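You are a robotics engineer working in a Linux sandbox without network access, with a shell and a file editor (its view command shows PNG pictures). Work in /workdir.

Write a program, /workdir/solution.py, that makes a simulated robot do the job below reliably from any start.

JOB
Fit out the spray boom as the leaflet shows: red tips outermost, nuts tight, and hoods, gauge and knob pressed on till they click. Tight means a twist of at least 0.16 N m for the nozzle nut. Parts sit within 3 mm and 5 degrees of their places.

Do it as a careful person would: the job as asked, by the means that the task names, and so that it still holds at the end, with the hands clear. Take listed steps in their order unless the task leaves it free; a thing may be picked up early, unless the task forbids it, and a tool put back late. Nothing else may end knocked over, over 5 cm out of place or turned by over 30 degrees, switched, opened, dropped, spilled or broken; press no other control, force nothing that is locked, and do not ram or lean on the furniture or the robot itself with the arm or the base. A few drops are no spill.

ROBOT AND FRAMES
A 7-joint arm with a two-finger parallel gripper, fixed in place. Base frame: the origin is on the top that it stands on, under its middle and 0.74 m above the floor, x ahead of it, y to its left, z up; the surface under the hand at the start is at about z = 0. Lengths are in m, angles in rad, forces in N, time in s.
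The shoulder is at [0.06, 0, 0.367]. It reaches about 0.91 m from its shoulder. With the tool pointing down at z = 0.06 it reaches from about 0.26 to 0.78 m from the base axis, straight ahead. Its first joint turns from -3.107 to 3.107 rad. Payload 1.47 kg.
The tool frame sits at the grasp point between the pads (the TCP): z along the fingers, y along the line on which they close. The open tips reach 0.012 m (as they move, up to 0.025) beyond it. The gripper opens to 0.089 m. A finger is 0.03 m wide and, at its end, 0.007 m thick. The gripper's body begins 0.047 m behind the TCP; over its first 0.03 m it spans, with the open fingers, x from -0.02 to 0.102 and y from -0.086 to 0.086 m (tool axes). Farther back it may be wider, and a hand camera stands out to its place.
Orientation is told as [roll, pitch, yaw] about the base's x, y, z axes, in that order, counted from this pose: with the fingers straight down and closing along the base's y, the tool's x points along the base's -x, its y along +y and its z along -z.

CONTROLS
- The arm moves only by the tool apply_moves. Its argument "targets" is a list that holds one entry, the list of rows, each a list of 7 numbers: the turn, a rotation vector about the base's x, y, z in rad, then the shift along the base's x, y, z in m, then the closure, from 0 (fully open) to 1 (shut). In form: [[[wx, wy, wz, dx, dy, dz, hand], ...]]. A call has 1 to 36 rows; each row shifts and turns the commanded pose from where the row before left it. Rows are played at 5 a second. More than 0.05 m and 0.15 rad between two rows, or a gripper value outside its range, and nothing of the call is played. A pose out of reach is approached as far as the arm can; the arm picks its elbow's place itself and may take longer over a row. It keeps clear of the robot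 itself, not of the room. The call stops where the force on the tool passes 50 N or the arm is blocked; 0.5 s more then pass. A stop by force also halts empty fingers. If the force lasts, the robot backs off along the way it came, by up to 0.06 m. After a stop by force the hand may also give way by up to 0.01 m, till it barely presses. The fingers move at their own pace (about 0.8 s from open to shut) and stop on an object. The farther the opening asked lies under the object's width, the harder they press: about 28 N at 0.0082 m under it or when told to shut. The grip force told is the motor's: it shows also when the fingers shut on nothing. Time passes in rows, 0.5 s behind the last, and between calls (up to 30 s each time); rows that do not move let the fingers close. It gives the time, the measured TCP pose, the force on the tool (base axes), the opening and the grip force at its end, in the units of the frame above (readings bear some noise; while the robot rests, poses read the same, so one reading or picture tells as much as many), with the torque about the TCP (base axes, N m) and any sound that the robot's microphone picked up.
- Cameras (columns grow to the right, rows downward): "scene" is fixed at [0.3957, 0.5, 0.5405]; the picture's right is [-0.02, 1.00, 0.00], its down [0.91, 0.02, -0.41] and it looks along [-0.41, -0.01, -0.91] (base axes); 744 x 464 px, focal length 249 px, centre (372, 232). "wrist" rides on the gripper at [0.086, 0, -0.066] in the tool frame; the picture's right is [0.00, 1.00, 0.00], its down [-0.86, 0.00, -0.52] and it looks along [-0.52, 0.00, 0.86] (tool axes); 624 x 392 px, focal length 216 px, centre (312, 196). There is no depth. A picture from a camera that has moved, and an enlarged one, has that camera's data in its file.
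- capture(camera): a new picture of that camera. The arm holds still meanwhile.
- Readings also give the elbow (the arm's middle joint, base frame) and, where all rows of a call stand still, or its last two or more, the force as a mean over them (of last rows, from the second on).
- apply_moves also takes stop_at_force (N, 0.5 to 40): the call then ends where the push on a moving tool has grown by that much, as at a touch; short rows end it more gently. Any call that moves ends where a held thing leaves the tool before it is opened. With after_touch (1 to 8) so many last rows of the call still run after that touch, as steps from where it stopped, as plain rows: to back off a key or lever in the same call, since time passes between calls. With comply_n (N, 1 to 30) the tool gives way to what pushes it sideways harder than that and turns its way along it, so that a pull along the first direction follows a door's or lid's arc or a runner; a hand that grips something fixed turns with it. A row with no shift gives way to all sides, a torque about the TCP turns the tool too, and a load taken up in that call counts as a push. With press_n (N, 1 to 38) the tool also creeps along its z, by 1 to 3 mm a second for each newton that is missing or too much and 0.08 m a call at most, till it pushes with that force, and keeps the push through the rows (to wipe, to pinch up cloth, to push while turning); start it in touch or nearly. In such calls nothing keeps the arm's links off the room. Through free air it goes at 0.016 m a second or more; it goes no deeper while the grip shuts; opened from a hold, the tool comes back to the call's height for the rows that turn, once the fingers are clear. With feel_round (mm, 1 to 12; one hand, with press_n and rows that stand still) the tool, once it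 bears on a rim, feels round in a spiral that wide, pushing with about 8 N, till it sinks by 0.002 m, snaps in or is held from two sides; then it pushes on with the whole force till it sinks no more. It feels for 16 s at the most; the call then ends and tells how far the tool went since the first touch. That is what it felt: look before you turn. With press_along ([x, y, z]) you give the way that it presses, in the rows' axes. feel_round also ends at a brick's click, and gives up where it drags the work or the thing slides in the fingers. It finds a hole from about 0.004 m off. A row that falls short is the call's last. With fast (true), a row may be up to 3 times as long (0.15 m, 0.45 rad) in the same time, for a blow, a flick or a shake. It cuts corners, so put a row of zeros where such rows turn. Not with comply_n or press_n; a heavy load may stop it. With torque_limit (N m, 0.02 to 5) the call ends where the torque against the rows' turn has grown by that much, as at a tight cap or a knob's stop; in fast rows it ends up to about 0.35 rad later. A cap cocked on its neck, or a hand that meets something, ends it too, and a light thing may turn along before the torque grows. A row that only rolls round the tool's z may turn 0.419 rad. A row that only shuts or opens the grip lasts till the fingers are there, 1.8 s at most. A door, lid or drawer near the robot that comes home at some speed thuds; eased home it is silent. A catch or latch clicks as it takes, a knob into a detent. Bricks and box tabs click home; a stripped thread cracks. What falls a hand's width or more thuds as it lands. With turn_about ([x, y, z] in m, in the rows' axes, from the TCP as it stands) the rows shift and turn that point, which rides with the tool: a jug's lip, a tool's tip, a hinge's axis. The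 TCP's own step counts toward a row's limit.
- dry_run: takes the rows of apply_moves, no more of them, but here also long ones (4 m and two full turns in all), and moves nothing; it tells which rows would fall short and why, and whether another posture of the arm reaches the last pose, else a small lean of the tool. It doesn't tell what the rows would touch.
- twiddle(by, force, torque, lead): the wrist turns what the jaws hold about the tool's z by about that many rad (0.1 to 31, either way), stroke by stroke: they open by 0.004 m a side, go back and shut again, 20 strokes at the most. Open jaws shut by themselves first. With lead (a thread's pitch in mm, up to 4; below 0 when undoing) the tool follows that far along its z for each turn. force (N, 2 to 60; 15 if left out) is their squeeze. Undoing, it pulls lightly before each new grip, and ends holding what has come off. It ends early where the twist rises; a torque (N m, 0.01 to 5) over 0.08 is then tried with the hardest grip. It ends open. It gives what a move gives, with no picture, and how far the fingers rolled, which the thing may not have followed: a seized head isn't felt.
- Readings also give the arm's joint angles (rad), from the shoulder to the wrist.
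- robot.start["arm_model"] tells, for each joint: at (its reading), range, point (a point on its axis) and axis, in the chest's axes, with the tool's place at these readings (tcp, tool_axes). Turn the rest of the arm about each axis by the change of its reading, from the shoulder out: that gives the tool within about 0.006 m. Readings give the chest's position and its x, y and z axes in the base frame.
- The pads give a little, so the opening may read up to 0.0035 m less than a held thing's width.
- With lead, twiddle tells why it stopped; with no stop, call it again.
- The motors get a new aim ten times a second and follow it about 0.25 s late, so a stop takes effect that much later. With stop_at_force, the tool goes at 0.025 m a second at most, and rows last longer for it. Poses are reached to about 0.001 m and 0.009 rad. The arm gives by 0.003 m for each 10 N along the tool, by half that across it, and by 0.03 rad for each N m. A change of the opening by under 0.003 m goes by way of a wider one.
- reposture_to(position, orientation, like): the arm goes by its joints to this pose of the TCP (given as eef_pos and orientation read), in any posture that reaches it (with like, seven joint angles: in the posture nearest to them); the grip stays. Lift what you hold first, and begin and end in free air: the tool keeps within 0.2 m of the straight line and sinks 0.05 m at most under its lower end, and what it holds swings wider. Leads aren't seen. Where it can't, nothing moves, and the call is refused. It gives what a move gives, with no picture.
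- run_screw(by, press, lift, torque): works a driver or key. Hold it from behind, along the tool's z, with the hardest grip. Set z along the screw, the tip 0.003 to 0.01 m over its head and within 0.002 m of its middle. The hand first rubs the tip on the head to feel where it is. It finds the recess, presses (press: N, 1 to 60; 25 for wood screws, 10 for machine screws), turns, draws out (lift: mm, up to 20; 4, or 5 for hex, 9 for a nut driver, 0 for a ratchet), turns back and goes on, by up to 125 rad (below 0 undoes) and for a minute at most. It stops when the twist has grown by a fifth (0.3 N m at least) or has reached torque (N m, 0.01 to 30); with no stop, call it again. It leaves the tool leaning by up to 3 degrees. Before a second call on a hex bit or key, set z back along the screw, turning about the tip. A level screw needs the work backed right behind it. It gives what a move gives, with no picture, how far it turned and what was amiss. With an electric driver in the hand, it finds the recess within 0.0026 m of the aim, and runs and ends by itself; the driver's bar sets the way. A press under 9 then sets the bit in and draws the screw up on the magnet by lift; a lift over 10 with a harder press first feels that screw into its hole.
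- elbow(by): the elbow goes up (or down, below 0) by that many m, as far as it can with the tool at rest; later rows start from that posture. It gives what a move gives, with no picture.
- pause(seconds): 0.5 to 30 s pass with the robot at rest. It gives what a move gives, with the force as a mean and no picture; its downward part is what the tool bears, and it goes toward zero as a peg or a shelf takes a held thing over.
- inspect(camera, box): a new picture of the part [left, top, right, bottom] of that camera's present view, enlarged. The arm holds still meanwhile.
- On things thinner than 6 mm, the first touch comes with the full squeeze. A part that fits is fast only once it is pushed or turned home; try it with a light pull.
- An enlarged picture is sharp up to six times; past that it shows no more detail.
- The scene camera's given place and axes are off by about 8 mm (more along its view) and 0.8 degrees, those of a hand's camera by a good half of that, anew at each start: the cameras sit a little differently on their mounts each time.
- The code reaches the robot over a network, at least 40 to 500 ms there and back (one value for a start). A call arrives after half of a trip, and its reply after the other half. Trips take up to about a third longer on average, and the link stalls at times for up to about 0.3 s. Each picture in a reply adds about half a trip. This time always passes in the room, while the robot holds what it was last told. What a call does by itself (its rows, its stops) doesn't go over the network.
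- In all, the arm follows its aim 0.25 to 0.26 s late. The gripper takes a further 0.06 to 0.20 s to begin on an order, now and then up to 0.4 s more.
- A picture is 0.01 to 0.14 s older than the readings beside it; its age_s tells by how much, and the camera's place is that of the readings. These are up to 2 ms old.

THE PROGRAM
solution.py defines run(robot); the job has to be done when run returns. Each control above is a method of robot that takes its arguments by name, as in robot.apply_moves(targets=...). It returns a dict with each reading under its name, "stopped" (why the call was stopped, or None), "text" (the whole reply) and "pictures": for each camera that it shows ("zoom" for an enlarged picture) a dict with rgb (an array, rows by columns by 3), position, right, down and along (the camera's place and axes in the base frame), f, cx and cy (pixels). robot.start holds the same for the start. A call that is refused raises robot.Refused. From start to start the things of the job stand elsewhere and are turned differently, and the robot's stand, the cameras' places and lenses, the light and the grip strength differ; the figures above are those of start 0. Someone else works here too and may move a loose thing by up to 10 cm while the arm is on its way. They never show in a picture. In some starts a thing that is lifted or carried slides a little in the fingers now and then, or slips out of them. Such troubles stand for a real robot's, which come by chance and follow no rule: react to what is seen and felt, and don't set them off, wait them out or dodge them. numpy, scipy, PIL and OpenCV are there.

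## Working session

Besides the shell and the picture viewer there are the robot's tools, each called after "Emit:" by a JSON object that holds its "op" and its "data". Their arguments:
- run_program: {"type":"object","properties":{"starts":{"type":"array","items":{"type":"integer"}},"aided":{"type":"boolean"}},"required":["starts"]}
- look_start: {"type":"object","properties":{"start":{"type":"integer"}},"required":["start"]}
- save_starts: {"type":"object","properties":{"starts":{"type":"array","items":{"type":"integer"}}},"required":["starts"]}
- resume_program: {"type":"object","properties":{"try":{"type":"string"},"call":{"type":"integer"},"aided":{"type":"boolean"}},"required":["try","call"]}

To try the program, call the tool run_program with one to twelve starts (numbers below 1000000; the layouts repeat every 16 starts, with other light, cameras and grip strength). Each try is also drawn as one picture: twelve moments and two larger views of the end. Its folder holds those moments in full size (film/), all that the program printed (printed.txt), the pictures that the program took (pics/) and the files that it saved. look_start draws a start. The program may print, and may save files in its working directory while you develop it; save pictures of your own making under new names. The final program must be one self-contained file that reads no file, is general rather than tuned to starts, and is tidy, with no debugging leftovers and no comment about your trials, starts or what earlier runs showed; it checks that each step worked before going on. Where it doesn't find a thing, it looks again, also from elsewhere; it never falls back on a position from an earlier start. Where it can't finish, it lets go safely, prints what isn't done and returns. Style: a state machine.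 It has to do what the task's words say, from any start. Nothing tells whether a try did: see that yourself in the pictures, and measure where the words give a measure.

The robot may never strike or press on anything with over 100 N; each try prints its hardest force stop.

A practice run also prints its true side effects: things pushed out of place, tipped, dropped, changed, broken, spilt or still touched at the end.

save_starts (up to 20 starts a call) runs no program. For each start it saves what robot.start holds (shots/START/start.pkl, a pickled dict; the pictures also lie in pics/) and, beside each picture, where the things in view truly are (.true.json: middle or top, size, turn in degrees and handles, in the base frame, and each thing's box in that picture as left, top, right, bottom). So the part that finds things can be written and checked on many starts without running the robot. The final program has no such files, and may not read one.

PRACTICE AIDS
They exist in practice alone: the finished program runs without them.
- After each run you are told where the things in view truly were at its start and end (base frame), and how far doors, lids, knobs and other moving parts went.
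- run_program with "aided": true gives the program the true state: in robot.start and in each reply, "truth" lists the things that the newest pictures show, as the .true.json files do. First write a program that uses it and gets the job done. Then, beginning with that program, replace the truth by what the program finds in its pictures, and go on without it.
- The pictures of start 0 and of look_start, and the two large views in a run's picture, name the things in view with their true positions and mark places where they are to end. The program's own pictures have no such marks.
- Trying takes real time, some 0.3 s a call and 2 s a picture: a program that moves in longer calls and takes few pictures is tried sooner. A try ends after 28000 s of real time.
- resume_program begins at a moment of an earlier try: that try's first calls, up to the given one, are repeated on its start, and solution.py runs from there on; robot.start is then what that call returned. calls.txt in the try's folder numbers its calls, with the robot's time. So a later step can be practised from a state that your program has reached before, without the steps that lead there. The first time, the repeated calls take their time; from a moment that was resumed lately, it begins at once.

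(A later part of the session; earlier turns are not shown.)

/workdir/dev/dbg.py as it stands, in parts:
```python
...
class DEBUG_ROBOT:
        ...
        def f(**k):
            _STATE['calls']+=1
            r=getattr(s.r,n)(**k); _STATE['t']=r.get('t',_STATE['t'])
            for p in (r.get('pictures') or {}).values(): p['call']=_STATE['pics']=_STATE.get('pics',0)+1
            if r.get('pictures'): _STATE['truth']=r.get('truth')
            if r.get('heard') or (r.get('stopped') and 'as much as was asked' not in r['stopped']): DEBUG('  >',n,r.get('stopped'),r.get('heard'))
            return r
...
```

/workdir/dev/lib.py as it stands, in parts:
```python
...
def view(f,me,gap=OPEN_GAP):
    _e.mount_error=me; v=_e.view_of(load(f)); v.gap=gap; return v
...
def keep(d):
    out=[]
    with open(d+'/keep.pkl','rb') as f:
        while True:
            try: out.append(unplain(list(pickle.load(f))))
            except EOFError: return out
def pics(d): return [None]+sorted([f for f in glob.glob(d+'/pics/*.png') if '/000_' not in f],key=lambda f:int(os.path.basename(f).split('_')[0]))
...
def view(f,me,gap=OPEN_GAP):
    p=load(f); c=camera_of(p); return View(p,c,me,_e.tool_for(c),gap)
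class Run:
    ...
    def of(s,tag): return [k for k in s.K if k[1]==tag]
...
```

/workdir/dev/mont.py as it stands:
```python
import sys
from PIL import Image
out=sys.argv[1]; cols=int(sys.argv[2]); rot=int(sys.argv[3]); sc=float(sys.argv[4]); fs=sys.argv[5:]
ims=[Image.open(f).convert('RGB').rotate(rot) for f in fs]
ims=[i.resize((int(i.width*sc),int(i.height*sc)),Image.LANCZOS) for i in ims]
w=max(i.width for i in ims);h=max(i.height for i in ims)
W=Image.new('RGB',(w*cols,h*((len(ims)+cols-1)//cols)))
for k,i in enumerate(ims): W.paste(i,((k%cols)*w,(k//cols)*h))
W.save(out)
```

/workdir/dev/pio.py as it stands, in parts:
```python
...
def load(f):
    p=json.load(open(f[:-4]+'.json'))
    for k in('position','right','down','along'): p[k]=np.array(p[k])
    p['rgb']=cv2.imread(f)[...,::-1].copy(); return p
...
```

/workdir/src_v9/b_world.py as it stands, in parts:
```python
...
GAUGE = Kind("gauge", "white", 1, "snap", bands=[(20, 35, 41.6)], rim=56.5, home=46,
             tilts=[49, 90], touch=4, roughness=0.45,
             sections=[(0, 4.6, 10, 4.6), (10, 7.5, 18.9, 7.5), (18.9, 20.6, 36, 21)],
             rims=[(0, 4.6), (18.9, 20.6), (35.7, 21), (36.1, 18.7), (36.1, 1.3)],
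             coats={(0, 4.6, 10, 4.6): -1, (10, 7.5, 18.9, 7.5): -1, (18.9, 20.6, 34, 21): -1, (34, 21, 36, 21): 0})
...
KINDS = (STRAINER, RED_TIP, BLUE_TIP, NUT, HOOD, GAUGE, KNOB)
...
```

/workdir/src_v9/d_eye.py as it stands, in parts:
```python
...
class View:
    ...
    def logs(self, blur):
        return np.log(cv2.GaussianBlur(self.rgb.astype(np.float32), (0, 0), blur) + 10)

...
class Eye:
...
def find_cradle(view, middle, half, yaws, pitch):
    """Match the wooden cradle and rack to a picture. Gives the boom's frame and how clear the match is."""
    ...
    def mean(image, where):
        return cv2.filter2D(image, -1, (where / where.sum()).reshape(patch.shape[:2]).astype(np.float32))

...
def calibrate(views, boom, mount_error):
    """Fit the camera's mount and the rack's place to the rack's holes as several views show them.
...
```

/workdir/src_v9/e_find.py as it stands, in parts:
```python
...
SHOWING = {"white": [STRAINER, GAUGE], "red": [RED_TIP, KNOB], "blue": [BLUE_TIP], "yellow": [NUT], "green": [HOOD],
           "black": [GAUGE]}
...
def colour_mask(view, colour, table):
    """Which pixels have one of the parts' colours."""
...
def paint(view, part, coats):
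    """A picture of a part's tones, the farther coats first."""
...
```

```bash
cd /workdir; for r in 3037 3040; do grep -E "cal|cradle|leaflet|seat " runs/050_start$r/log.txt | head -30; done; cat src/f_fit.py
```

```text
[4 6] cradle [0.337 0.23  0.   ] 0.0 1.1151
[18 26] calibrate [ -2.56   3.68  -2.99   2.27  -0.9    4.71 330.44 230.     3.03] [(9, 0.04), (5, 0.05), (8, 0.16), (7, 0.1), (9, 0.03)]
[24 33] leaflet [0.209 0.078 0.2  ] 0.5499
[50 68] calibrate [ -2.73   3.35  -3.22   0.83  -1.26   8.75 330.06 229.65  -1.08] [(9, 0.07), (5, 0.06), (8, 0.32), (7, 0.04), (9, 0.04), (9, 0.1), (8, 0.09), (9, 0.09), (5, 0.2), (6, 0.12), (1, 0.13), (3, 0.23), (6, 0.19), (6, 0.09)]
[58 79] seat nozzle 1 [0.0672 0.2045 0.0006]
[66 90] seat nozzle 2 [-0.0018  0.2213  0.0008]
[73 98] seat nozzle 3 [-0.089   0.0213 -0.0001]
[80 106] seat nozzle 4 [-0.0247  0.0681 -0.0004]
[87 114] seat tee [0.1445 0.133  0.0005]
[93 120] seat tap [-0.0944 -0.0583  0.0002]
[4 6] cradle [0.336 0.283 0.   ] 0.0 1.3705
[18 29] calibrate [ -2.69   4.    -0.25   0.36   3.13  -3.15 330.34 280.06   2.32] [(9, 0.04), (5, 0.1), (8, 0.06), (7, 0.07), (8, 0.05)]
[24 38] leaflet [ 0.192 -0.054  0.1  ] 0.7326
[49 74] calibrate [ -2.28   3.49  -0.28  -1.39   0.97  -1.02 330.08 279.72  -0.84] [(9, 0.05), (5, 0.18), (8, 0.06), (7, 0.11), (8, 0.11), (9, 0.15), (8, 0.03), (5, 0.1), (5, 0.2), (6, 0.09), (6, 0.16), (2, 0.03), (4, 0.21), (7, 0.05)]
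[57 88] seat nozzle 1 [0.0042 0.2744 0.0007]
[64 98] seat nozzle 2 [ 0.1804 -0.2201  0.0008]
[70 106] seat nozzle 3 [ 0.1658  0.1546 -0.0004]
[77 116] seat nozzle 4 [0.189  0.2649 0.0005]
[84 126] seat tee [ 0.1935  0.0589 -0.0002]
[90 133] seat tap [ 0.3369 -0.1289  0.0002]


# ---------------------------------------------------------------- measuring a part by its edges

# What a part has more of than its background, as weights on the logarithms of red, green and blue.
TINTS = {"red": (1.3, -1.3, 0), "blue": (-1, 0, 1), "green": (-1.5, 1.5, 0), "yellow": (0, 1.2, -1.2), "white": (0, 0.3, 1.5)}


def outline(part, eye):
    """Points on those edges of a part that face the eye, and the edges' directions there."""
    kind, foot, axis = part.kind, part.at(0), part.axis
    rise = (eye - foot) @ axis
    aside = eye - foot - rise * axis + 1e-9
    first = unit(aside)
    second = np.cross(axis, first)
    step = kind.span / 12
    points, directions = [], []
    for height, radius in kind.rims:
        angles = np.linspace(0, 2 * np.pi, max(24, int(2 * np.pi * radius / step)), endpoint=False)[:, None]
        points.append(foot + height * axis + radius * (np.cos(angles) * first + np.sin(angles) * second))
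        directions.append(np.cos(angles) * second - np.sin(angles) * first)
    for z0, r0, z1, r1 in kind.sections:
        slope = (r1 - r0) / (z1 - z0)
        cosine = (r0 + slope * (rise - z0)) / np.linalg.norm(aside)
        for side in (-1, 1) if abs(cosine) < 0.9 else ():
            radial = cosine * first + side * np.sqrt(1 - cosine ** 2) * second
            heights = np.arange(0.8 * step, z1 - z0 - step / 2, step)[:, None]
            points.append(foot + z0 * axis + r0 * radial + heights * (axis + slope * radial))
            directions.append(np.tile(unit(axis + slope * radial), (len(heights), 1)))
    points, directions = np.vstack(points), np.vstack(directions)
    sunk = (part.distance(points) < -0.05 * MM) * (kind.height - (points - foot) @ axis)
    surface = points + np.outer(sunk * (sunk < MM), axis)
    sight = surface[:, None] + unit(eye - points)[:, None] * np.geomspace(0.6 * MM, 2 * kind.span, 18)[:, None]
    clear = part.distance(sight.reshape(-1, 3)).reshape(len(points), -1).min(1) > -0.03 * MM
    return points[clear], directions[clear]


class Edges:
    """The edges in a close picture of a part: those of any kind, and those where its colour begins."""

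    def __init__(self, view, bench, part):
        self.view, self.bench, self.without = view, bench, [part]
        image = np.log(cv2.GaussianBlur(view.rgb.astype(np.float32), (0, 0), 1.1) + 25)
        self.tint = np.float32(TINTS[part.kind.colour])
        self.slopes = x, y = [cv2.Sobel(image, cv2.CV_32F, n, 1 - n, scale=1 / 8) for n in (1, 0)]
        grain = np.stack([(x * x - y * y).sum(2), 2 * (x * y).sum(2)], 2) / ((x * x + y * y).sum(2) + 0.03 ** 2)[..., None]
        tint = np.stack([x @ self.tint, y @ self.tint], 2)
        size = np.linalg.norm(tint, axis=2, keepdims=True)
        grain = np.dstack([grain, tint * size / (size ** 2 + 0.03 ** 2)])
        self.grain = cv2.GaussianBlur(grain, (0, 0), 3) - 0.7 * cv2.GaussianBlur(grain, (0, 0), 9)

    def outline(self, part):
        """The outline's points, the normals in space and in the picture, and how the tone changes along these."""
        view = self.view
        points, directions = outline(part, view.camera.p)
        normals = unit(np.cross(directions, points - view.camera.p) + 1e-12)
        sides = points + np.array([-1, 1])[:, None, None] * 2 * part.kind.roughness * normals
        pixels, tones = view.pixels(sides), view.sample(paint(view, part, part.kind.coats), sides)
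        flat, change = unit(pixels[1] - pixels[0] + 1e-9), np.sign(np.round(tones[1] - tones[0]))
        white_on_white = (tones.min(0) > 0.5) & (part.kind.colour == "white")
        return [values[~white_on_white] for values in (points, normals, flat, change)]

    def sweep(self, part, shifts):
        """How well the part's outline lies on edges, for each of many shifts."""
        points, _, flat, change = self.outline(part)
        moves = self.view.pixels(part.middle + shifts) - self.view.pixels(part.middle)
        _, distinct, same_as = np.unique(np.round(moves / 3) @ [1, 1000], return_index=True, return_inverse=True)
        places = self.view.pixels(points).astype(np.float32) + moves[distinct].astype(np.float32)[:, None]
        grain = cv2.remap(self.grain, places, None, cv2.INTER_NEAREST).reshape(len(distinct), -1)
        x, y = flat.T
        pattern = np.stack([x * x - y * y, 2 * x * y, 2 * change * x, 2 * change * y], 1)
        return (grain @ pattern.astype(np.float32).ravel())[same_as] / len(points)

    def match(self, part, reach):
        """For each point of the outline: its normal, the way to the nearest edge, that edge's worth, and whether it shows."""
        view = self.view
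        points, normals, flat, change = self.outline(part)
        lifted = points + 4 * MM * unit(view.camera.p - points)
        shown = view.shows(points) & ~view.behind_hand(points, 0) & ~self.bench.hides(view.camera.p, lifted, self.without)
        offsets = np.linspace(-2.5 * reach, 2.5 * reach, 41)
        x, y = (view.sample(slope, points[:, None] + offsets[:, None] * normals[:, None]) for slope in self.slopes)
        nx, ny = flat.T[:, :, None, None]
        over, along = x * nx + y * ny, x * ny - y * nx
        steepness = np.linalg.norm(over, axis=2) + 1e-9
        right_way = np.clip(3 * change[:, None] * (over @ self.tint) / steepness, 0, 1) + (change[:, None] == 0)
        strength = right_way * np.maximum(steepness - 1.5 * np.linalg.norm(along, axis=2), 0)
        peak = (strength[:, 1:-1] >= strength[:, :-2]) & (strength[:, 1:-1] > strength[:, 2:])
        worth = (strength ** 2 / (strength ** 2 + 0.022 ** 2) * np.exp(-0.5 * (offsets / reach) ** 2))[:, 1:-1] * peak
        return points, normals, offsets[1 + worth.argmax(1)], worth.max(1) * shown, shown


def refine(edges, guess, freedom, doubt=1.5):
    """Move a guessed part onto the edges of the pictures. Gives the part and its score, from 0 to 1.

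    The rows of freedom are the shifts and turns (m, rad) by which the guess may well be wrong;
    the greater the doubt, the less the edges count against the guess.
    """
    part, amounts = guess, np.zeros(len(freedom))
    for reach in guess.kind.roughness + guess.kind.span * np.array([0.08, 0.06, 0.04, 0.02, 0.01, 0, 0, 0]):
        points, normals, offsets, worth, shown = map(np.concatenate, zip(*(e.match(part, reach) for e in edges)))
        slopes = np.hstack([normals, np.cross(points - part.middle, normals)]) @ freedom.T
        weighted = slopes.T * worth ** 2 / (doubt * reach) ** 2
        amounts += np.linalg.solve(weighted @ slopes + np.eye(len(freedom)), weighted @ offsets - amounts)
        shift, spin = (amounts @ freedom).reshape(2, 3)
        part = Part(guess.kind, guess.middle + shift, Rot.from_rotvec(spin).apply(guess.axis))
    return part, worth.mean() / max(shown.mean(), 0.5)


def freedom(sideways, upward, tilt):
    return np.diag([sideways * MM, sideways * MM, upward * MM, tilt, tilt, 0.15])


def measure(edges, guesses, leeway, spread, lifts=(0,), keep=3):
    """Slide each guess sideways by up to the spread and up by the lifts, refine the most likely ones, and give the best."""
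    ranked = []
    for guess, layers in product(guesses, np.array_split(lifts, 1 + int(np.ptp(lifts) / 0.011))):
        guess = guess.shifted(layers.mean() * UP)
        shifts = np.vstack([table_grid((0, 0), spread, guess.kind.span / 15, z).reshape(-1, 3) for z in layers - layers.mean()])
        scores = sum(e.sweep(guess, shifts) for e in edges)
        ranked.append((scores.max(), guess.shifted(shifts[scores.argmax()])))
    ranked.sort(key=lambda entry: -entry[0])
    return max((refine(edges, guess, leeway) for _, guess in ranked[:keep]), key=lambda fit: fit[1])


def fit_in_hand(edges, held):
    """Measure a held part, which can slide and turn only in the plane of the pads. Small slides are the likelier."""
    axes = edges.view.tool.R
    leeway = np.diag([1.2 * MM, 0.5 * MM, 1.2 * MM, 0.01, 0.04, 0.01]) @ np.kron(np.eye(2), axes.T)
    over_picture = unit(np.cross(axes[:, 1], held.middle - edges.view.camera.p))
    fits = [refine([edges], held.shifted(slide * MM * over_picture), leeway, doubt=5) for slide in (0, -2, 2, -4, 4)]
    return max(fits, key=lambda fit: fit[1] - 15 * np.linalg.norm(fit[0].at(0) - held.at(0)))


def resting_guesses(kind, place, tilts):
    """The ways in which a part of this kind may lie on the table at a place."""
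    for tilt in tilts:
        middle = np.array([*place[:2], kind.resting_height(tilt)])
        for bearing in np.linspace(0, 2 * np.pi, max(1, round(26 * np.sin(tilt))), endpoint=False):
            yield Part(kind, middle, np.cos(tilt) * UP + np.sin(tilt) * level(bearing))
```

```bash
cd /workdir; export OMP_NUM_THREADS=1 OPENBLAS_NUM_THREADS=1; cat > dev/t63.py <<'E'
from lib import *
d=sys.argv[1]; P=pics(d)[1:]
n=[i for i,f in enumerate(P) if 'zoom' in f][0]
V=[view(f,np.zeros(6)) for f in P[:n]]
frame,c=find_cradle(V[0],(0.33,float(sys.argv[2])),0.07,np.radians(np.arange(-6,7)),0.003); print(frame.p,frame.yaw,c)
me,frame,ag=calibrate(V[:5],frame,np.zeros(6)); print(ag)
me,frame,ag=calibrate(V,frame,me); print(ag)
print([ (os.path.basename(f)[:3], json.load(open(f[:-3]+'json')).get('age_s')) for f in P[:n]])
E
python dev/t63.py runs/049_start3037 0.23;  python dev/t63.py runs/049_start3040 0.28; python dev/mont.py v/a.png 6 0 0.33 $(ls runs/049_start3037/pics/*zoom.png | head -24) $(ls runs/049_start3040/pics/*zoom.png | head -24)
```

```text
[0.336 0.233 0.   ] 0.0 1.1085227
  # calibrate [ -1.95   3.62  -2.69  -0.02  -2.84   6.76 330.68 229.98  -0.75] [(9, 0.04), (5, 0.05), (8, 0.04), (7, 0.04), (9, 0.06)]
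5
  # calibrate [ -1.88   3.67  -2.67   0.28  -3.16   7.05 330.67 229.92  -0.87] [(9, 0.05), (5, 0.05), (8, 0.06), (7, 0.04), (9, 0.08), (9, 0.08), (8, 0.09), (6, 0.09), (3, 0.14), (6, 0.09), (5, 0.19), (1, 0.13), (6, 0.03)]
12
[('005', 0.037), ('009', 0.017), ('012', 0.043), ('017', 0.03), ('022', 0.041), ('026', 0.043), ('029', 0.031), ('034', 0.039), ('039', 0.04), ('044', 0.028), ('051', 0.044), ('055', 0.025), ('061', 0.038)]
[0.336 0.283 0.   ] 0.0 1.3834491
  # calibrate [ -2.28   4.71   0.12   0.2    2.42  -0.59 331.09 280.83   0.71] [(9, 0.05), (5, 0.07), (8, 0.06), (7, 0.09), (8, 0.04)]
5
  # calibrate [ -2.36   4.54   0.28  -0.07   2.37   0.38 330.96 280.67  -0.55] [(9, 0.07), (5, 0.07), (8, 0.1), (7, 0.06), (8, 0.1), (9, 0.05), (8, 0.07), (5, 0.04), (4, 0.11), (6, 0.08), (5, 0.23), (7, 0.06), (7, 0.05), (6, 0.09), (1, 0.12)]
14
[('005', 0.035), ('009', 0.026), ('013', 0.049), ('018', 0.03), ('023', 0.045), ('027', 0.018), ('030', 0.046), ('034', 0.04), ('037', 0.042), ('043', 0.019), ('048', 0.031), ('052', 0.036), ('057', 0.036), ('061', 0.018), ('069', 0.019)]
```

View /workdir/v/a.png

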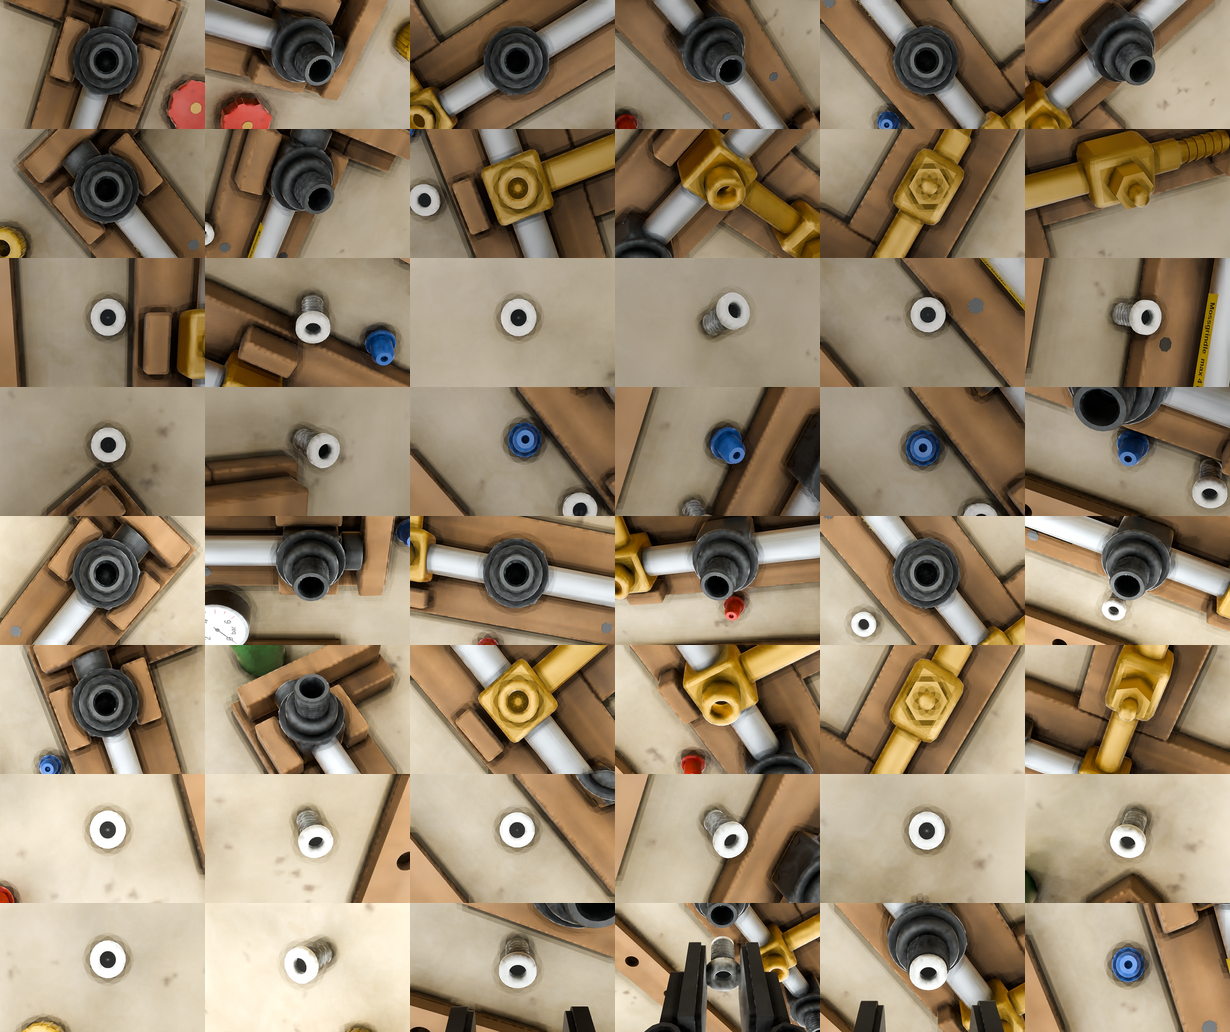

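```bash
cd /workdir; export OMP_NUM_THREADS=1 OPENBLAS_NUM_THREADS=1; python dev/mont.py v/a.png 6 0 0.33 $(ls runs/049_start3037/pics/*zoom.png | sed -n '21,44p') $(ls runs/049_start3040/pics/*zoom.png | sed -n '24,47p'); sed -n '1,115p' src/a_head.py | sed -n '60,115p'; cat src/b_world.py
```

```text
@dataclass
class Pose:
    """A frame: its origin and its axes as columns."""
    p: np.ndarray
    R: np.ndarray

    @staticmethod
    def on_table(x, y, yaw):
        return Pose(np.array([x, y, 0.0]), turn(UP, yaw))

    @property
    def yaw(self):
        return np.arctan2(self.R[1, 0], self.R[0, 0])

    def out(self, points):
        return np.asarray(points) @ self.R.T + self.p

    def into(self, points):
        return (np.asarray(points) - self.p) @ self.R

    def shifted(self, by):
        return Pose(self.p + by, self.R)


def boxes(*rows):
    """Boxes from rows of x0, x1, y0, y1, z0, z1 in mm, as an array [box, low or high, axis]."""
    return np.sort(np.array(rows, float).reshape(-1, 3, 2), axis=2).transpose(0, 2, 1) * MM


def box_corners(box):
    return np.array([[x, y, z] for x in box[:, 0] for y in box[:, 1] for z in box[:, 2]])


def box_distance(points, solid):
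    """Signed distance of each point from the nearest of the boxes."""
    gap = np.maximum(solid[:, 0] - points[:, None], points[:, None] - solid[:, 1])
    return (np.linalg.norm(np.maximum(gap, 0), axis=2) + np.minimum(gap.max(2), 0)).min(1)


def boxes_hide(eye, points, solid, margin):
    """For each point, whether its line to the eye passes through one of the boxes."""
    slowness = 1 / (points - eye + 1e-12)
    hidden = np.zeros(len(points), bool)
    for low, high in solid:
        first, second = (low - margin - eye) * slowness, (high + margin - eye) * slowness
        hidden |= np.minimum(first, second).max(1).clip(min=0) < np.maximum(first, second).min(1).clip(max=1)
    return hidden


def box_skin(box, pitch):
    """Points on the faces of a box."""
    ticks = [np.linspace(a, b, int(np.ceil((b - a) / pitch)) + 1) for a, b in box.T]
    grid = np.stack(np.meshgrid(*ticks), -1).reshape(-1, 3)
    return grid[(np.isclose(grid, box[0]) | np.isclose(grid, box[1])).any(1)]


# ---------------------------------------------------------------- the things of the job

class Shape:
    """A round thing, given in mm. Heights run along its axis from its foot.

    sections: cone sections, each as foot height, foot radius, top height, top radius
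    rims: circles that show as edges, each as height, radius
    coats: cone sections with their tones: 1 for the thing's colour, -1 for dark, 0 for anything
    roughness: how far its true edges may lie from these
    """
    colour = "white"

    def __init__(self, sections, rims, coats=None, roughness=0.3):
        self.sections, self.rims, self.roughness = np.array(sections) * MM, np.array(rims) * MM, roughness * MM
        coats = dict.fromkeys(sections, 1) if coats is None else coats
        self.coats = [(np.reshape(section, (2, 2)) * MM, tone) for section, tone in coats.items()]
        self.rings = self.sections.reshape(-1, 2)
        self.height, self.radius = self.rings.max(0)
        self.span = np.hypot(self.height / 2, self.radius)

    def resting_height(self, tilt):
        """Height of its middle over a flat surface that it touches."""
        along, radius = self.rings.T
        return np.max(radius * abs(np.sin(tilt)) - (along - self.height / 2) * np.cos(tilt))


class Kind(Shape):
    """A kind of part, fitted by "push", "screw" or "snap".

    bands: where it can be gripped, each as two heights and the diameter; only the first serves for fitting
    rim, home: its foot's height over the table when it catches on its seat's rim, and when it is fitted
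    tilts: the tilts in degrees at which it lies on a flat surface
    touch: the push in N that it may need to find its way over the rim
    """

    def __init__(self, name, colour, count, fitting, bands, rim, home, tilts, touch=2.5, **shape):
        super().__init__(**shape)
        self.name, self.colour, self.count, self.fitting, self.tilts = name, colour, count, fitting, np.radians(tilts)
        self.bands, self.rim, self.home, self.touch = np.array(bands) * MM, rim * MM, home * MM, touch


TIP = dict(bands=[(7.7, 16.8, 12)], rim=72, home=66.7, tilts=[104, 42],
           sections=[(0, 3, 5.4, 3.2), (5.4, 8, 7.4, 8), (7.4, 6, 16.8, 6), (16.8, 6, 20, 4.15)],
           rims=[(0, 3), (5.4, 8), (7.4, 8), (20, 4.15), (20, 1.8)])
RED_TIP = Kind("red tip", "red", 2, "push", **TIP)
BLUE_TIP = Kind("blue tip", "blue", 2, "push", **TIP)
STRAINER = Kind("strainer", "white", 4, "push", bands=[(20.2, 25, 16), (1, 18, 11.2)], rim=67, home=47, tilts=[84],
                sections=[(0, 4.9, 0.5, 5.6), (0.5, 5.6, 20.4, 5.6), (20.4, 8.25, 24.3, 8.25), (24.3, 8.25, 25, 7)],
                rims=[(0.5, 5.6), (3, 5.6), (20.4, 8.25), (24.3, 8.25), (24.05, 3.6)],
                coats={(0.3, 5.6, 3, 5.6): 1, (3, 5.6, 20.4, 5.6): 0, (20.4, 8.2, 24.5, 8.2): 1, (24, 3.6, 24, 3.6): -1})
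NUT = Kind("nut", "yellow", 4, "screw", bands=[(2, 20, 28)], rim=67, home=57.5, tilts=[90], roughness=0.45,
           sections=[(0, 13.1, 0.5, 13.8), (0.5, 13.8, 19.8, 13.8), (19.8, 13.8, 21, 12)],
           rims=[(0, 10.4), (0.5, 13.8), (19.8, 13.8), (20.3, 6.25)])
HOOD = Kind("hood", "green", 4, "snap", bands=[(40, 49.7, 56), (0, 12, 38)], rim=51, home=43,
            tilts=[77], roughness=0.45,
            sections=[(0, 18.8, 12, 19), (12, 19, 40, 27.9), (40, 27.9, 49.7, 27.9)],
            rims=[(0, 15.8), (0, 18.8), (49.7, 27.9), (49.7, 25.6)])
GAUGE = Kind("gauge", "white", 1, "snap", bands=[(20, 35, 41.6)], rim=56.5, home=46,
             tilts=[49, 90], touch=4, roughness=0.45,
             sections=[(0, 4.6, 10, 4.6), (10, 7.5, 18.9, 7.5), (18.9, 20.6, 36, 21)],
             rims=[(0, 4.6), (18.9, 20.6), (35.7, 21), (36.1, 18.7), (36.1, 1.3)],
             coats={(0, 4.6, 10, 4.6): -1, (10, 7.5, 18.9, 7.5): -1, (18.9, 20.6, 34, 21): -1, (34, 21, 36, 21): 0})
KNOB = Kind("knob", "red", 1, "snap", bands=[(12, 20, 36.5), (0, 12, 17)], rim=64.5, home=55,
            tilts=[47, 90], touch=7, roughness=0.7,
            sections=[(0, 8.5, 12, 8.5), (12, 18.2, 20, 18.2)],
            rims=[(0, 4.6), (0, 8.5), (12, 18.2), (20, 18.2), (20.6, 3.9)])
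KINDS = (STRAINER, RED_TIP, BLUE_TIP, NUT, HOOD, GAUGE, KNOB)

# The posts that take the parts; their feet are at the same height.
POST_FOOT = 0.041
SPIGOT = Shape([(0, 15.55, 10, 15.55), (10, 9.9, 24, 9.9), (24, 9.9, 26, 9)], [(26, 9), (26, 6.8), (8, 15.6)], {})
SOCKET = Shape([(0, 9.4, 15.4, 9.4)], [(15.2, 9.4), (14.9, 4.9)], {})
SPINDLE = Shape([(0, 9, 13.7, 9), (13.7, 4, 23, 3.8)], [(22.5, 3.85), (13.7, 4), (13.7, 9)], {})

# The boom's frame: origin on the table under the tee, x along the branch, y along the pipe.
NOZZLES = (-210, -70, 70, 210)
SEATS = {**{f"nozzle {n + 1}": (SPIGOT, 0, y) for n, y in enumerate(NOZZLES)},
         "tee": (SOCKET, 0, 0), "tap": (SPINDLE, 80, 0)}
RACK_HOLES = np.array([[-115, 52 * n, 12.7] for n in range(-4, 5)]) * MM
RACK_BORES = np.array([7.8] * 4 + [10.3] + [12.3] * 4) * MM
PLANK_TOP = 0.012
PLANKS = boxes((-133, -97, -235, 235, 0, 12), (-36, 36, -260, 260, 0, 12), (36, 160, -30, 30, 0, 12),
               *[(36, 80, 225 * s, 260 * s, 0, 12) for s in (-1, 1)])
STOPS = boxes((-31, -17, -14, 14, 12, 30), (145, 160, -20, 20, 12, 34),
              *[(-28, 70, 240 * s, 255 * s, 12, 45) for s in (-1, 1)],
              *[(17 * r, 31 * r, 192 * s, 228 * s, 12, 30) for r in (-1, 1) for s in (-1, 1)])
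PIPE = boxes((-10, 10, -240, 240, 12, 37), *[(-18, 18, y - 18, y + 18, 12, 41) for y in NOZZLES])
BRASS = boxes((-15, 15, -15, 15, 12, 44), (15, 145, -8, 8, 12, 36), (62, 98, -14, 14, 12, 42))
WOOD, METAL = np.concatenate([PLANKS, STOPS]), np.concatenate([PIPE, BRASS])
TABLE = boxes((-435, 440, -690, 690, -100, 100))
BACK_WALL = boxes((450, 600, -900, 900, 0, 1200))
LEAFLET_ZONE = boxes((160, 400, -400, 400, 0, 140), (230, 400, -400, 400, 0, 270))

# The leaflet's frame: origin at the middle of its lower edge, x backward, y along that edge.
LEAFLET_LEAN = np.radians(25)
LEAFLET_SHEET = boxes((0, 60, -214, 214, 0, 294))
LEAFLET_PROP = boxes((60, 190, -214, 214, 0, 130), (120, 190, -214, 214, 0, 250))

# The robot's own stand, in the base frame: plate, pedestal, mast and the arm's foot.
STAND = boxes((-150, 137, -128, 217, 69, 101),
              *[(-x, x, -y, y, 0, 70) for x, y in ((107, 40), (98, 72), (72, 98), (40, 107))],
              (-145, -70, 130, 205, 100, 1200), (-5, 125, -65, 65, 100, 115), (8, 112, -52, 52, 100, 300))


@dataclass(eq=False)
class Part:
    kind: Shape
    middle: np.ndarray
    axis: np.ndarray = field(default_factory=UP.copy)
    seat: str = None        # where it has been fitted
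    measured: bool = False  # whether its pose comes from close pictures
    failures: int = 0

    def become(self, other, measured=True):
        self.kind, self.middle, self.axis, self.measured = other.kind, other.middle, other.axis, measured

    def out_of(self, frame):
        return Part(self.kind, frame.out(self.middle), frame.R @ self.axis)

    @property
    def tilt(self):
        return angle_between(self.axis, UP)

    @property
    def top(self):
        return self.at(self.kind.height)[2]

    def shifted(self, by):
        return Part(self.kind, self.middle + by, self.axis)

    def at(self, height):
        return self.middle + (height - self.kind.height / 2) * self.axis

    def distance(self, points):
        return round_distance(points, self.at(0), self.axis, self.kind.sections)

    def skin(self):
        return ring_points(self.at(0), self.axis, self.kind.rings).reshape(-1, 3)


def ring_points(foot, axis, rings, count=16):
    """Points on circles round an axis, as [circle, point, xyz]."""
    angles = np.linspace(0, 2 * np.pi, count, endpoint=False)[:, None]
    first, second = across(axis)
    circle = np.cos(angles) * first + np.sin(angles) * second
    return foot + rings[:, :1, None] * axis + rings[:, 1:, None] * circle


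def round_distance(points, foot, axis, sections):
    """Signed distance of each point from a stack of cone sections."""
    height = ((points - foot) @ axis)[:, None]
    out = np.linalg.norm(points - foot - height * axis, axis=1, keepdims=True)
    z0, r0, z1, r1 = sections.T
    radial = out - (r0 + (r1 - r0) * np.clip((height - z0) / (z1 - z0), 0, 1))
    axial = np.maximum(z0 - height, height - z1)
    return (np.hypot(np.maximum(radial, 0), np.maximum(axial, 0)) + np.minimum(np.maximum(radial, axial), 0)).min(1)


class Bench:
    """What is known to stand on the table."""

    def __init__(self):
        self.boom = None
        self.leaflet = None
        self.parts = []

    def place_boom(self, frame):
        self.boom = frame
        self.parts = self.loose() + [Part(post, frame.out([x * MM, y * MM, POST_FOOT + post.height / 2]), seat=name)
                                     for name, (post, x, y) in SEATS.items()]

    def stack(self, seat):
        """A seat's post and the parts on it, in the order of their fitting."""
        return [p for p in self.parts if p.seat == seat]

    def seat(self, name, height=0.0):
        return np.array([*self.stack(name)[0].middle[:2], height])

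    def shift_seat(self, name, by):
        for part in self.stack(name):
            part.middle = part.middle + by * [1, 1, 0]

    def loose(self, kind=None):
        return [p for p in self.parts if p.seat is None and kind in (None, p.kind)]

    def drop_doubles(self, part):
        """Strike out the loose parts that were thought to be where this one is."""
        for other in self.loose():
            if other is not part and np.linalg.norm(other.middle - part.middle) < 0.8 * part.kind.radius:
                self.parts.remove(other)

    def sheet(self):
        return Pose(self.leaflet.p, self.leaflet.R @ turn([0, 1, 0], LEAFLET_LEAN))

    def blocks(self, wood=True):
        """The angular things, as pairs of a frame and boxes in it."""
        blocks = [(Pose(np.zeros(3), np.eye(3)), STAND)]
        if self.boom:
            blocks.append((self.boom, np.concatenate([METAL, BACK_WALL] + [WOOD] * wood)))
            blocks += ([(self.sheet(), LEAFLET_SHEET), (self.leaflet, LEAFLET_PROP)] if self.leaflet
                       else [(self.boom, LEAFLET_ZONE)])
        return blocks

    def distance(self, points, without=(), horizon=0.06):
        """Distance of each point from the nearest thing on the table, up to the horizon."""
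        nearest = np.full(len(points), horizon)
        for frame, solid in self.blocks():
            inside = frame.into(points)
            near = solid[((solid[:, 0] < inside.max(0) + horizon) & (solid[:, 1] > inside.min(0) - horizon)).all(1)]
            if len(near):
                nearest = np.minimum(nearest, box_distance(inside, near))
        low, high = points.min(0), points.max(0)
        for part in self.parts:
            if part not in without and np.maximum(low - part.middle, part.middle - high).max() < horizon + part.kind.span:
                nearest = np.minimum(nearest, part.distance(points))
        return nearest

    def hides(self, eye, points, without=(), margin=0.0, wood=True):
        """For each point, whether something stands between it and the eye."""
        hidden = np.zeros(len(points), bool)
        for frame, solid in self.blocks(wood):
            hidden |= boxes_hide(frame.into(eye), frame.into(points), solid, margin)
        rays, lengths = unit(points - eye), np.linalg.norm(points - eye, axis=1)
        for part in self.parts:
            abreast = rays @ (part.middle - eye)
            near = ~hidden & (np.sum((part.middle - eye) ** 2) - abreast ** 2 < (part.kind.span + margin) ** 2)
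            if near.any() and part not in without:
                reach = np.minimum(abreast[near] + np.linspace(-1, 1, 13)[:, None] * part.kind.span, lengths[near])
                sight = eye + rays[near] * reach[..., None]
                hidden[near] = part.distance(sight.reshape(-1, 3)).reshape(reach.shape).min(0) < margin
        return hidden

    def on_table(self, points):
        return box_distance(self.boom.into(points), TABLE) < 0

    def highest_floor(self, part):
        """The greatest height at which a loose part may be borne where it is."""
        heights = np.arange(0.0, 0.051, 0.006)
        column = self.boom.into(part.middle * [1, 1, 0] + np.outer(heights - 5 * MM, UP))
        widened = np.concatenate([WOOD, METAL]) + np.outer([-1, 1], [1, 1, 0]) * (part.kind.span + 0.01)
        return heights[box_distance(column, widened) < 0].max(initial=0)
```

View /workdir/v/a.png

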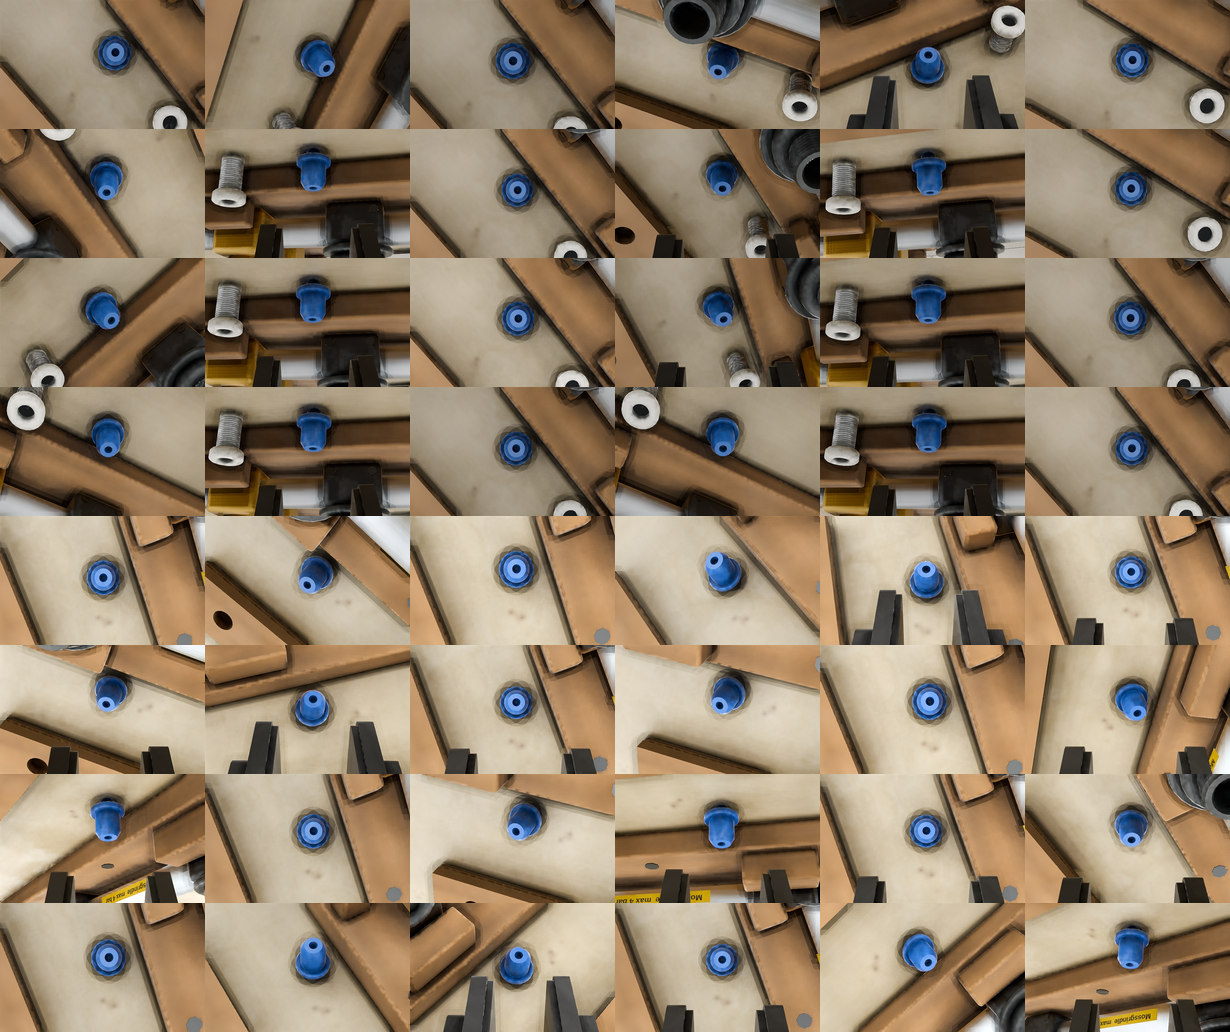

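```bash
cd /workdir; export OMP_NUM_THREADS=1 OPENBLAS_NUM_THREADS=1; ls -d runs/0{30,31,33,36,50}_* | wc -l; cat > dev/t64.py <<'E'
from lib import *
import collections
rows=collections.defaultdict(list)
for d in sorted(glob.glob('runs/03[0136]_*')+glob.glob('runs/050_*')):
    if not os.path.exists(d+'/keep.pkl') or not os.path.exists(d+'/pics'): continue
    try: R=Run(d)
    except Exception as e: continue
    cnt=collections.Counter()
    for k in R.of('fit'):
        fit,ns,score=k[2:5]
        if fit.kind not in KINDS or score<0.6 or len(ns)<2: continue
        cnt[fit.kind]+=1
        if cnt[fit.kind]>3: continue
        for n in ns:
            v=R.view(n); m=paint(v,fit,fit.kind.coats)>0
            if fit.kind is GAUGE: m=paint(v,fit,[(np.array([[.036,.017],[.036,.017]]),1)])>0
            if not m.any(): continue
            L=(v.logs(0.7)-R.table.astype('f4'))[m]; b=L[:,0]-L[:,2]; w=colour_mask(v,'white',R.table)[m]
            rows[fit.kind.name].append([colour_mask(v,c,R.table)[m].mean() for c in SHOWING]+[(w&(b>t)).mean() for t in(-.7,-.6,-.55,-.5)]+[np.median(b[w]) if w.any() else np.nan, R.table[0]-R.table[2]])
print(list(SHOWING),'w>-.7 -.6 -.55 -.5, median b, table')
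for k,r in rows.items():
    print(k,len(r)); print(np.nanpercentile(r,[0,2,50,98,100],axis=0).round(2))
E
time python dev/t64.py 2>&1 | grep -v Warn
```

```text
39
['white', 'red', 'blue', 'yellow', 'green', 'black'] w>-.7 -.6 -.55 -.5, median b, table
strainer 234
[[ 0.76  0.    0.    0.    0.    0.    0.76  0.76  0.76  0.76 -0.32  0.07]
 [ 0.8   0.    0.    0.    0.    0.    0.8   0.8   0.8   0.8  -0.32  0.07]
 [ 0.94  0.    0.    0.    0.    0.    0.94  0.94  0.94  0.94 -0.23  0.23]
 [ 0.99  0.    0.    0.    0.    0.02  0.99  0.99  0.99  0.99 -0.15  0.42]
 [ 0.99  0.    0.    0.    0.    0.03  0.99  0.99  0.99  0.99 -0.15  0.42]]
red tip 164
[[ 0.    0.77  0.    0.    0.    0.    0.    0.    0.    0.   -0.23  0.07]
 [ 0.    0.93  0.    0.    0.    0.    0.    0.    0.    0.   -0.23  0.07]
 [ 0.    0.99  0.    0.    0.    0.    0.    0.    0.    0.   -0.13  0.23]
 [ 0.    1.    0.    0.    0.    0.    0.    0.    0.    0.   -0.11  0.41]
 [ 0.02  1.    0.    0.    0.    0.04  0.02  0.02  0.02  0.02 -0.11  0.42]]
blue tip 162
[[ 0.18  0.    0.68  0.    0.    0.    0.    0.    0.    0.   -1.69  0.07]
 [ 0.25  0.    0.87  0.    0.    0.    0.    0.    0.    0.   -1.57  0.07]
 [ 0.54  0.    0.97  0.    0.    0.    0.01  0.01  0.    0.   -1.11  0.23]
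 [ 0.76  0.    1.    0.    0.    0.06  0.2   0.04  0.03  0.03 -0.68  0.41]
 [ 0.79  0.    1.    0.    0.    0.08  0.34  0.24  0.07  0.03 -0.59  0.42]]
nut 230
[[ 0.    0.    0.    0.22  0.    0.    0.    0.    0.    0.   -0.15  0.07]
 [ 0.    0.    0.    0.42  0.    0.    0.    0.    0.    0.   -0.15  0.07]
 [ 0.    0.    0.    0.89  0.    0.    0.    0.    0.    0.   -0.12  0.23]
 [ 0.    0.    0.    0.98  0.    0.    0.    0.    0.    0.   -0.1   0.42]
 [ 0.01  0.    0.    0.99  0.    0.01  0.01  0.01  0.01  0.01 -0.1   0.42]]
hood 228
[[ 0.    0.    0.    0.    0.54  0.    0.    0.    0.    0.   -0.38  0.07]
 [ 0.    0.    0.    0.    0.58  0.    0.    0.    0.    0.   -0.37  0.07]
 [ 0.    0.    0.    0.    0.86  0.01  0.    0.    0.    0.   -0.28  0.23]
 [ 0.11  0.    0.    0.01  0.96  0.12  0.11  0.11  0.11  0.11 -0.11  0.42]
 [ 0.13  0.    0.    0.02  0.98  0.16  0.13  0.13  0.13  0.13 -0.11  0.42]]
gauge 82
[[ 0.93  0.    0.    0.    0.    0.    0.93  0.93  0.93  0.93 -0.35  0.07]
 [ 0.93  0.    0.    0.    0.    0.    0.93  0.93  0.93  0.93 -0.33  0.08]
 [ 0.95  0.    0.    0.    0.    0.02  0.95  0.95  0.95  0.95 -0.24  0.23]
 [ 1.    0.    0.    0.    0.    0.04  1.    1.    1.    1.   -0.15  0.4 ]
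 [ 1.    0.    0.    0.    0.    0.05  1.    1.    1.    1.   -0.15  0.42]]
knob 118
[[ 0.    0.87  0.    0.    0.    0.    0.    0.    0.    0.   -0.15  0.07]
 [ 0.    0.91  0.    0.    0.    0.    0.    0.    0.    0.   -0.15  0.07]
 [ 0.    0.93  0.    0.    0.    0.    0.    0.    0.    0.   -0.11  0.22]
 [ 0.    0.94  0.    0.04  0.    0.02  0.    0.    0.    0.   -0.1   0.42]
 [ 0.    0.95  0.    0.05  0.01  0.02  0.    0.    0.    0.   -0.1   0.42]]
real	0m56.060s
user	0m42.792s
sys	0m9.856s
```

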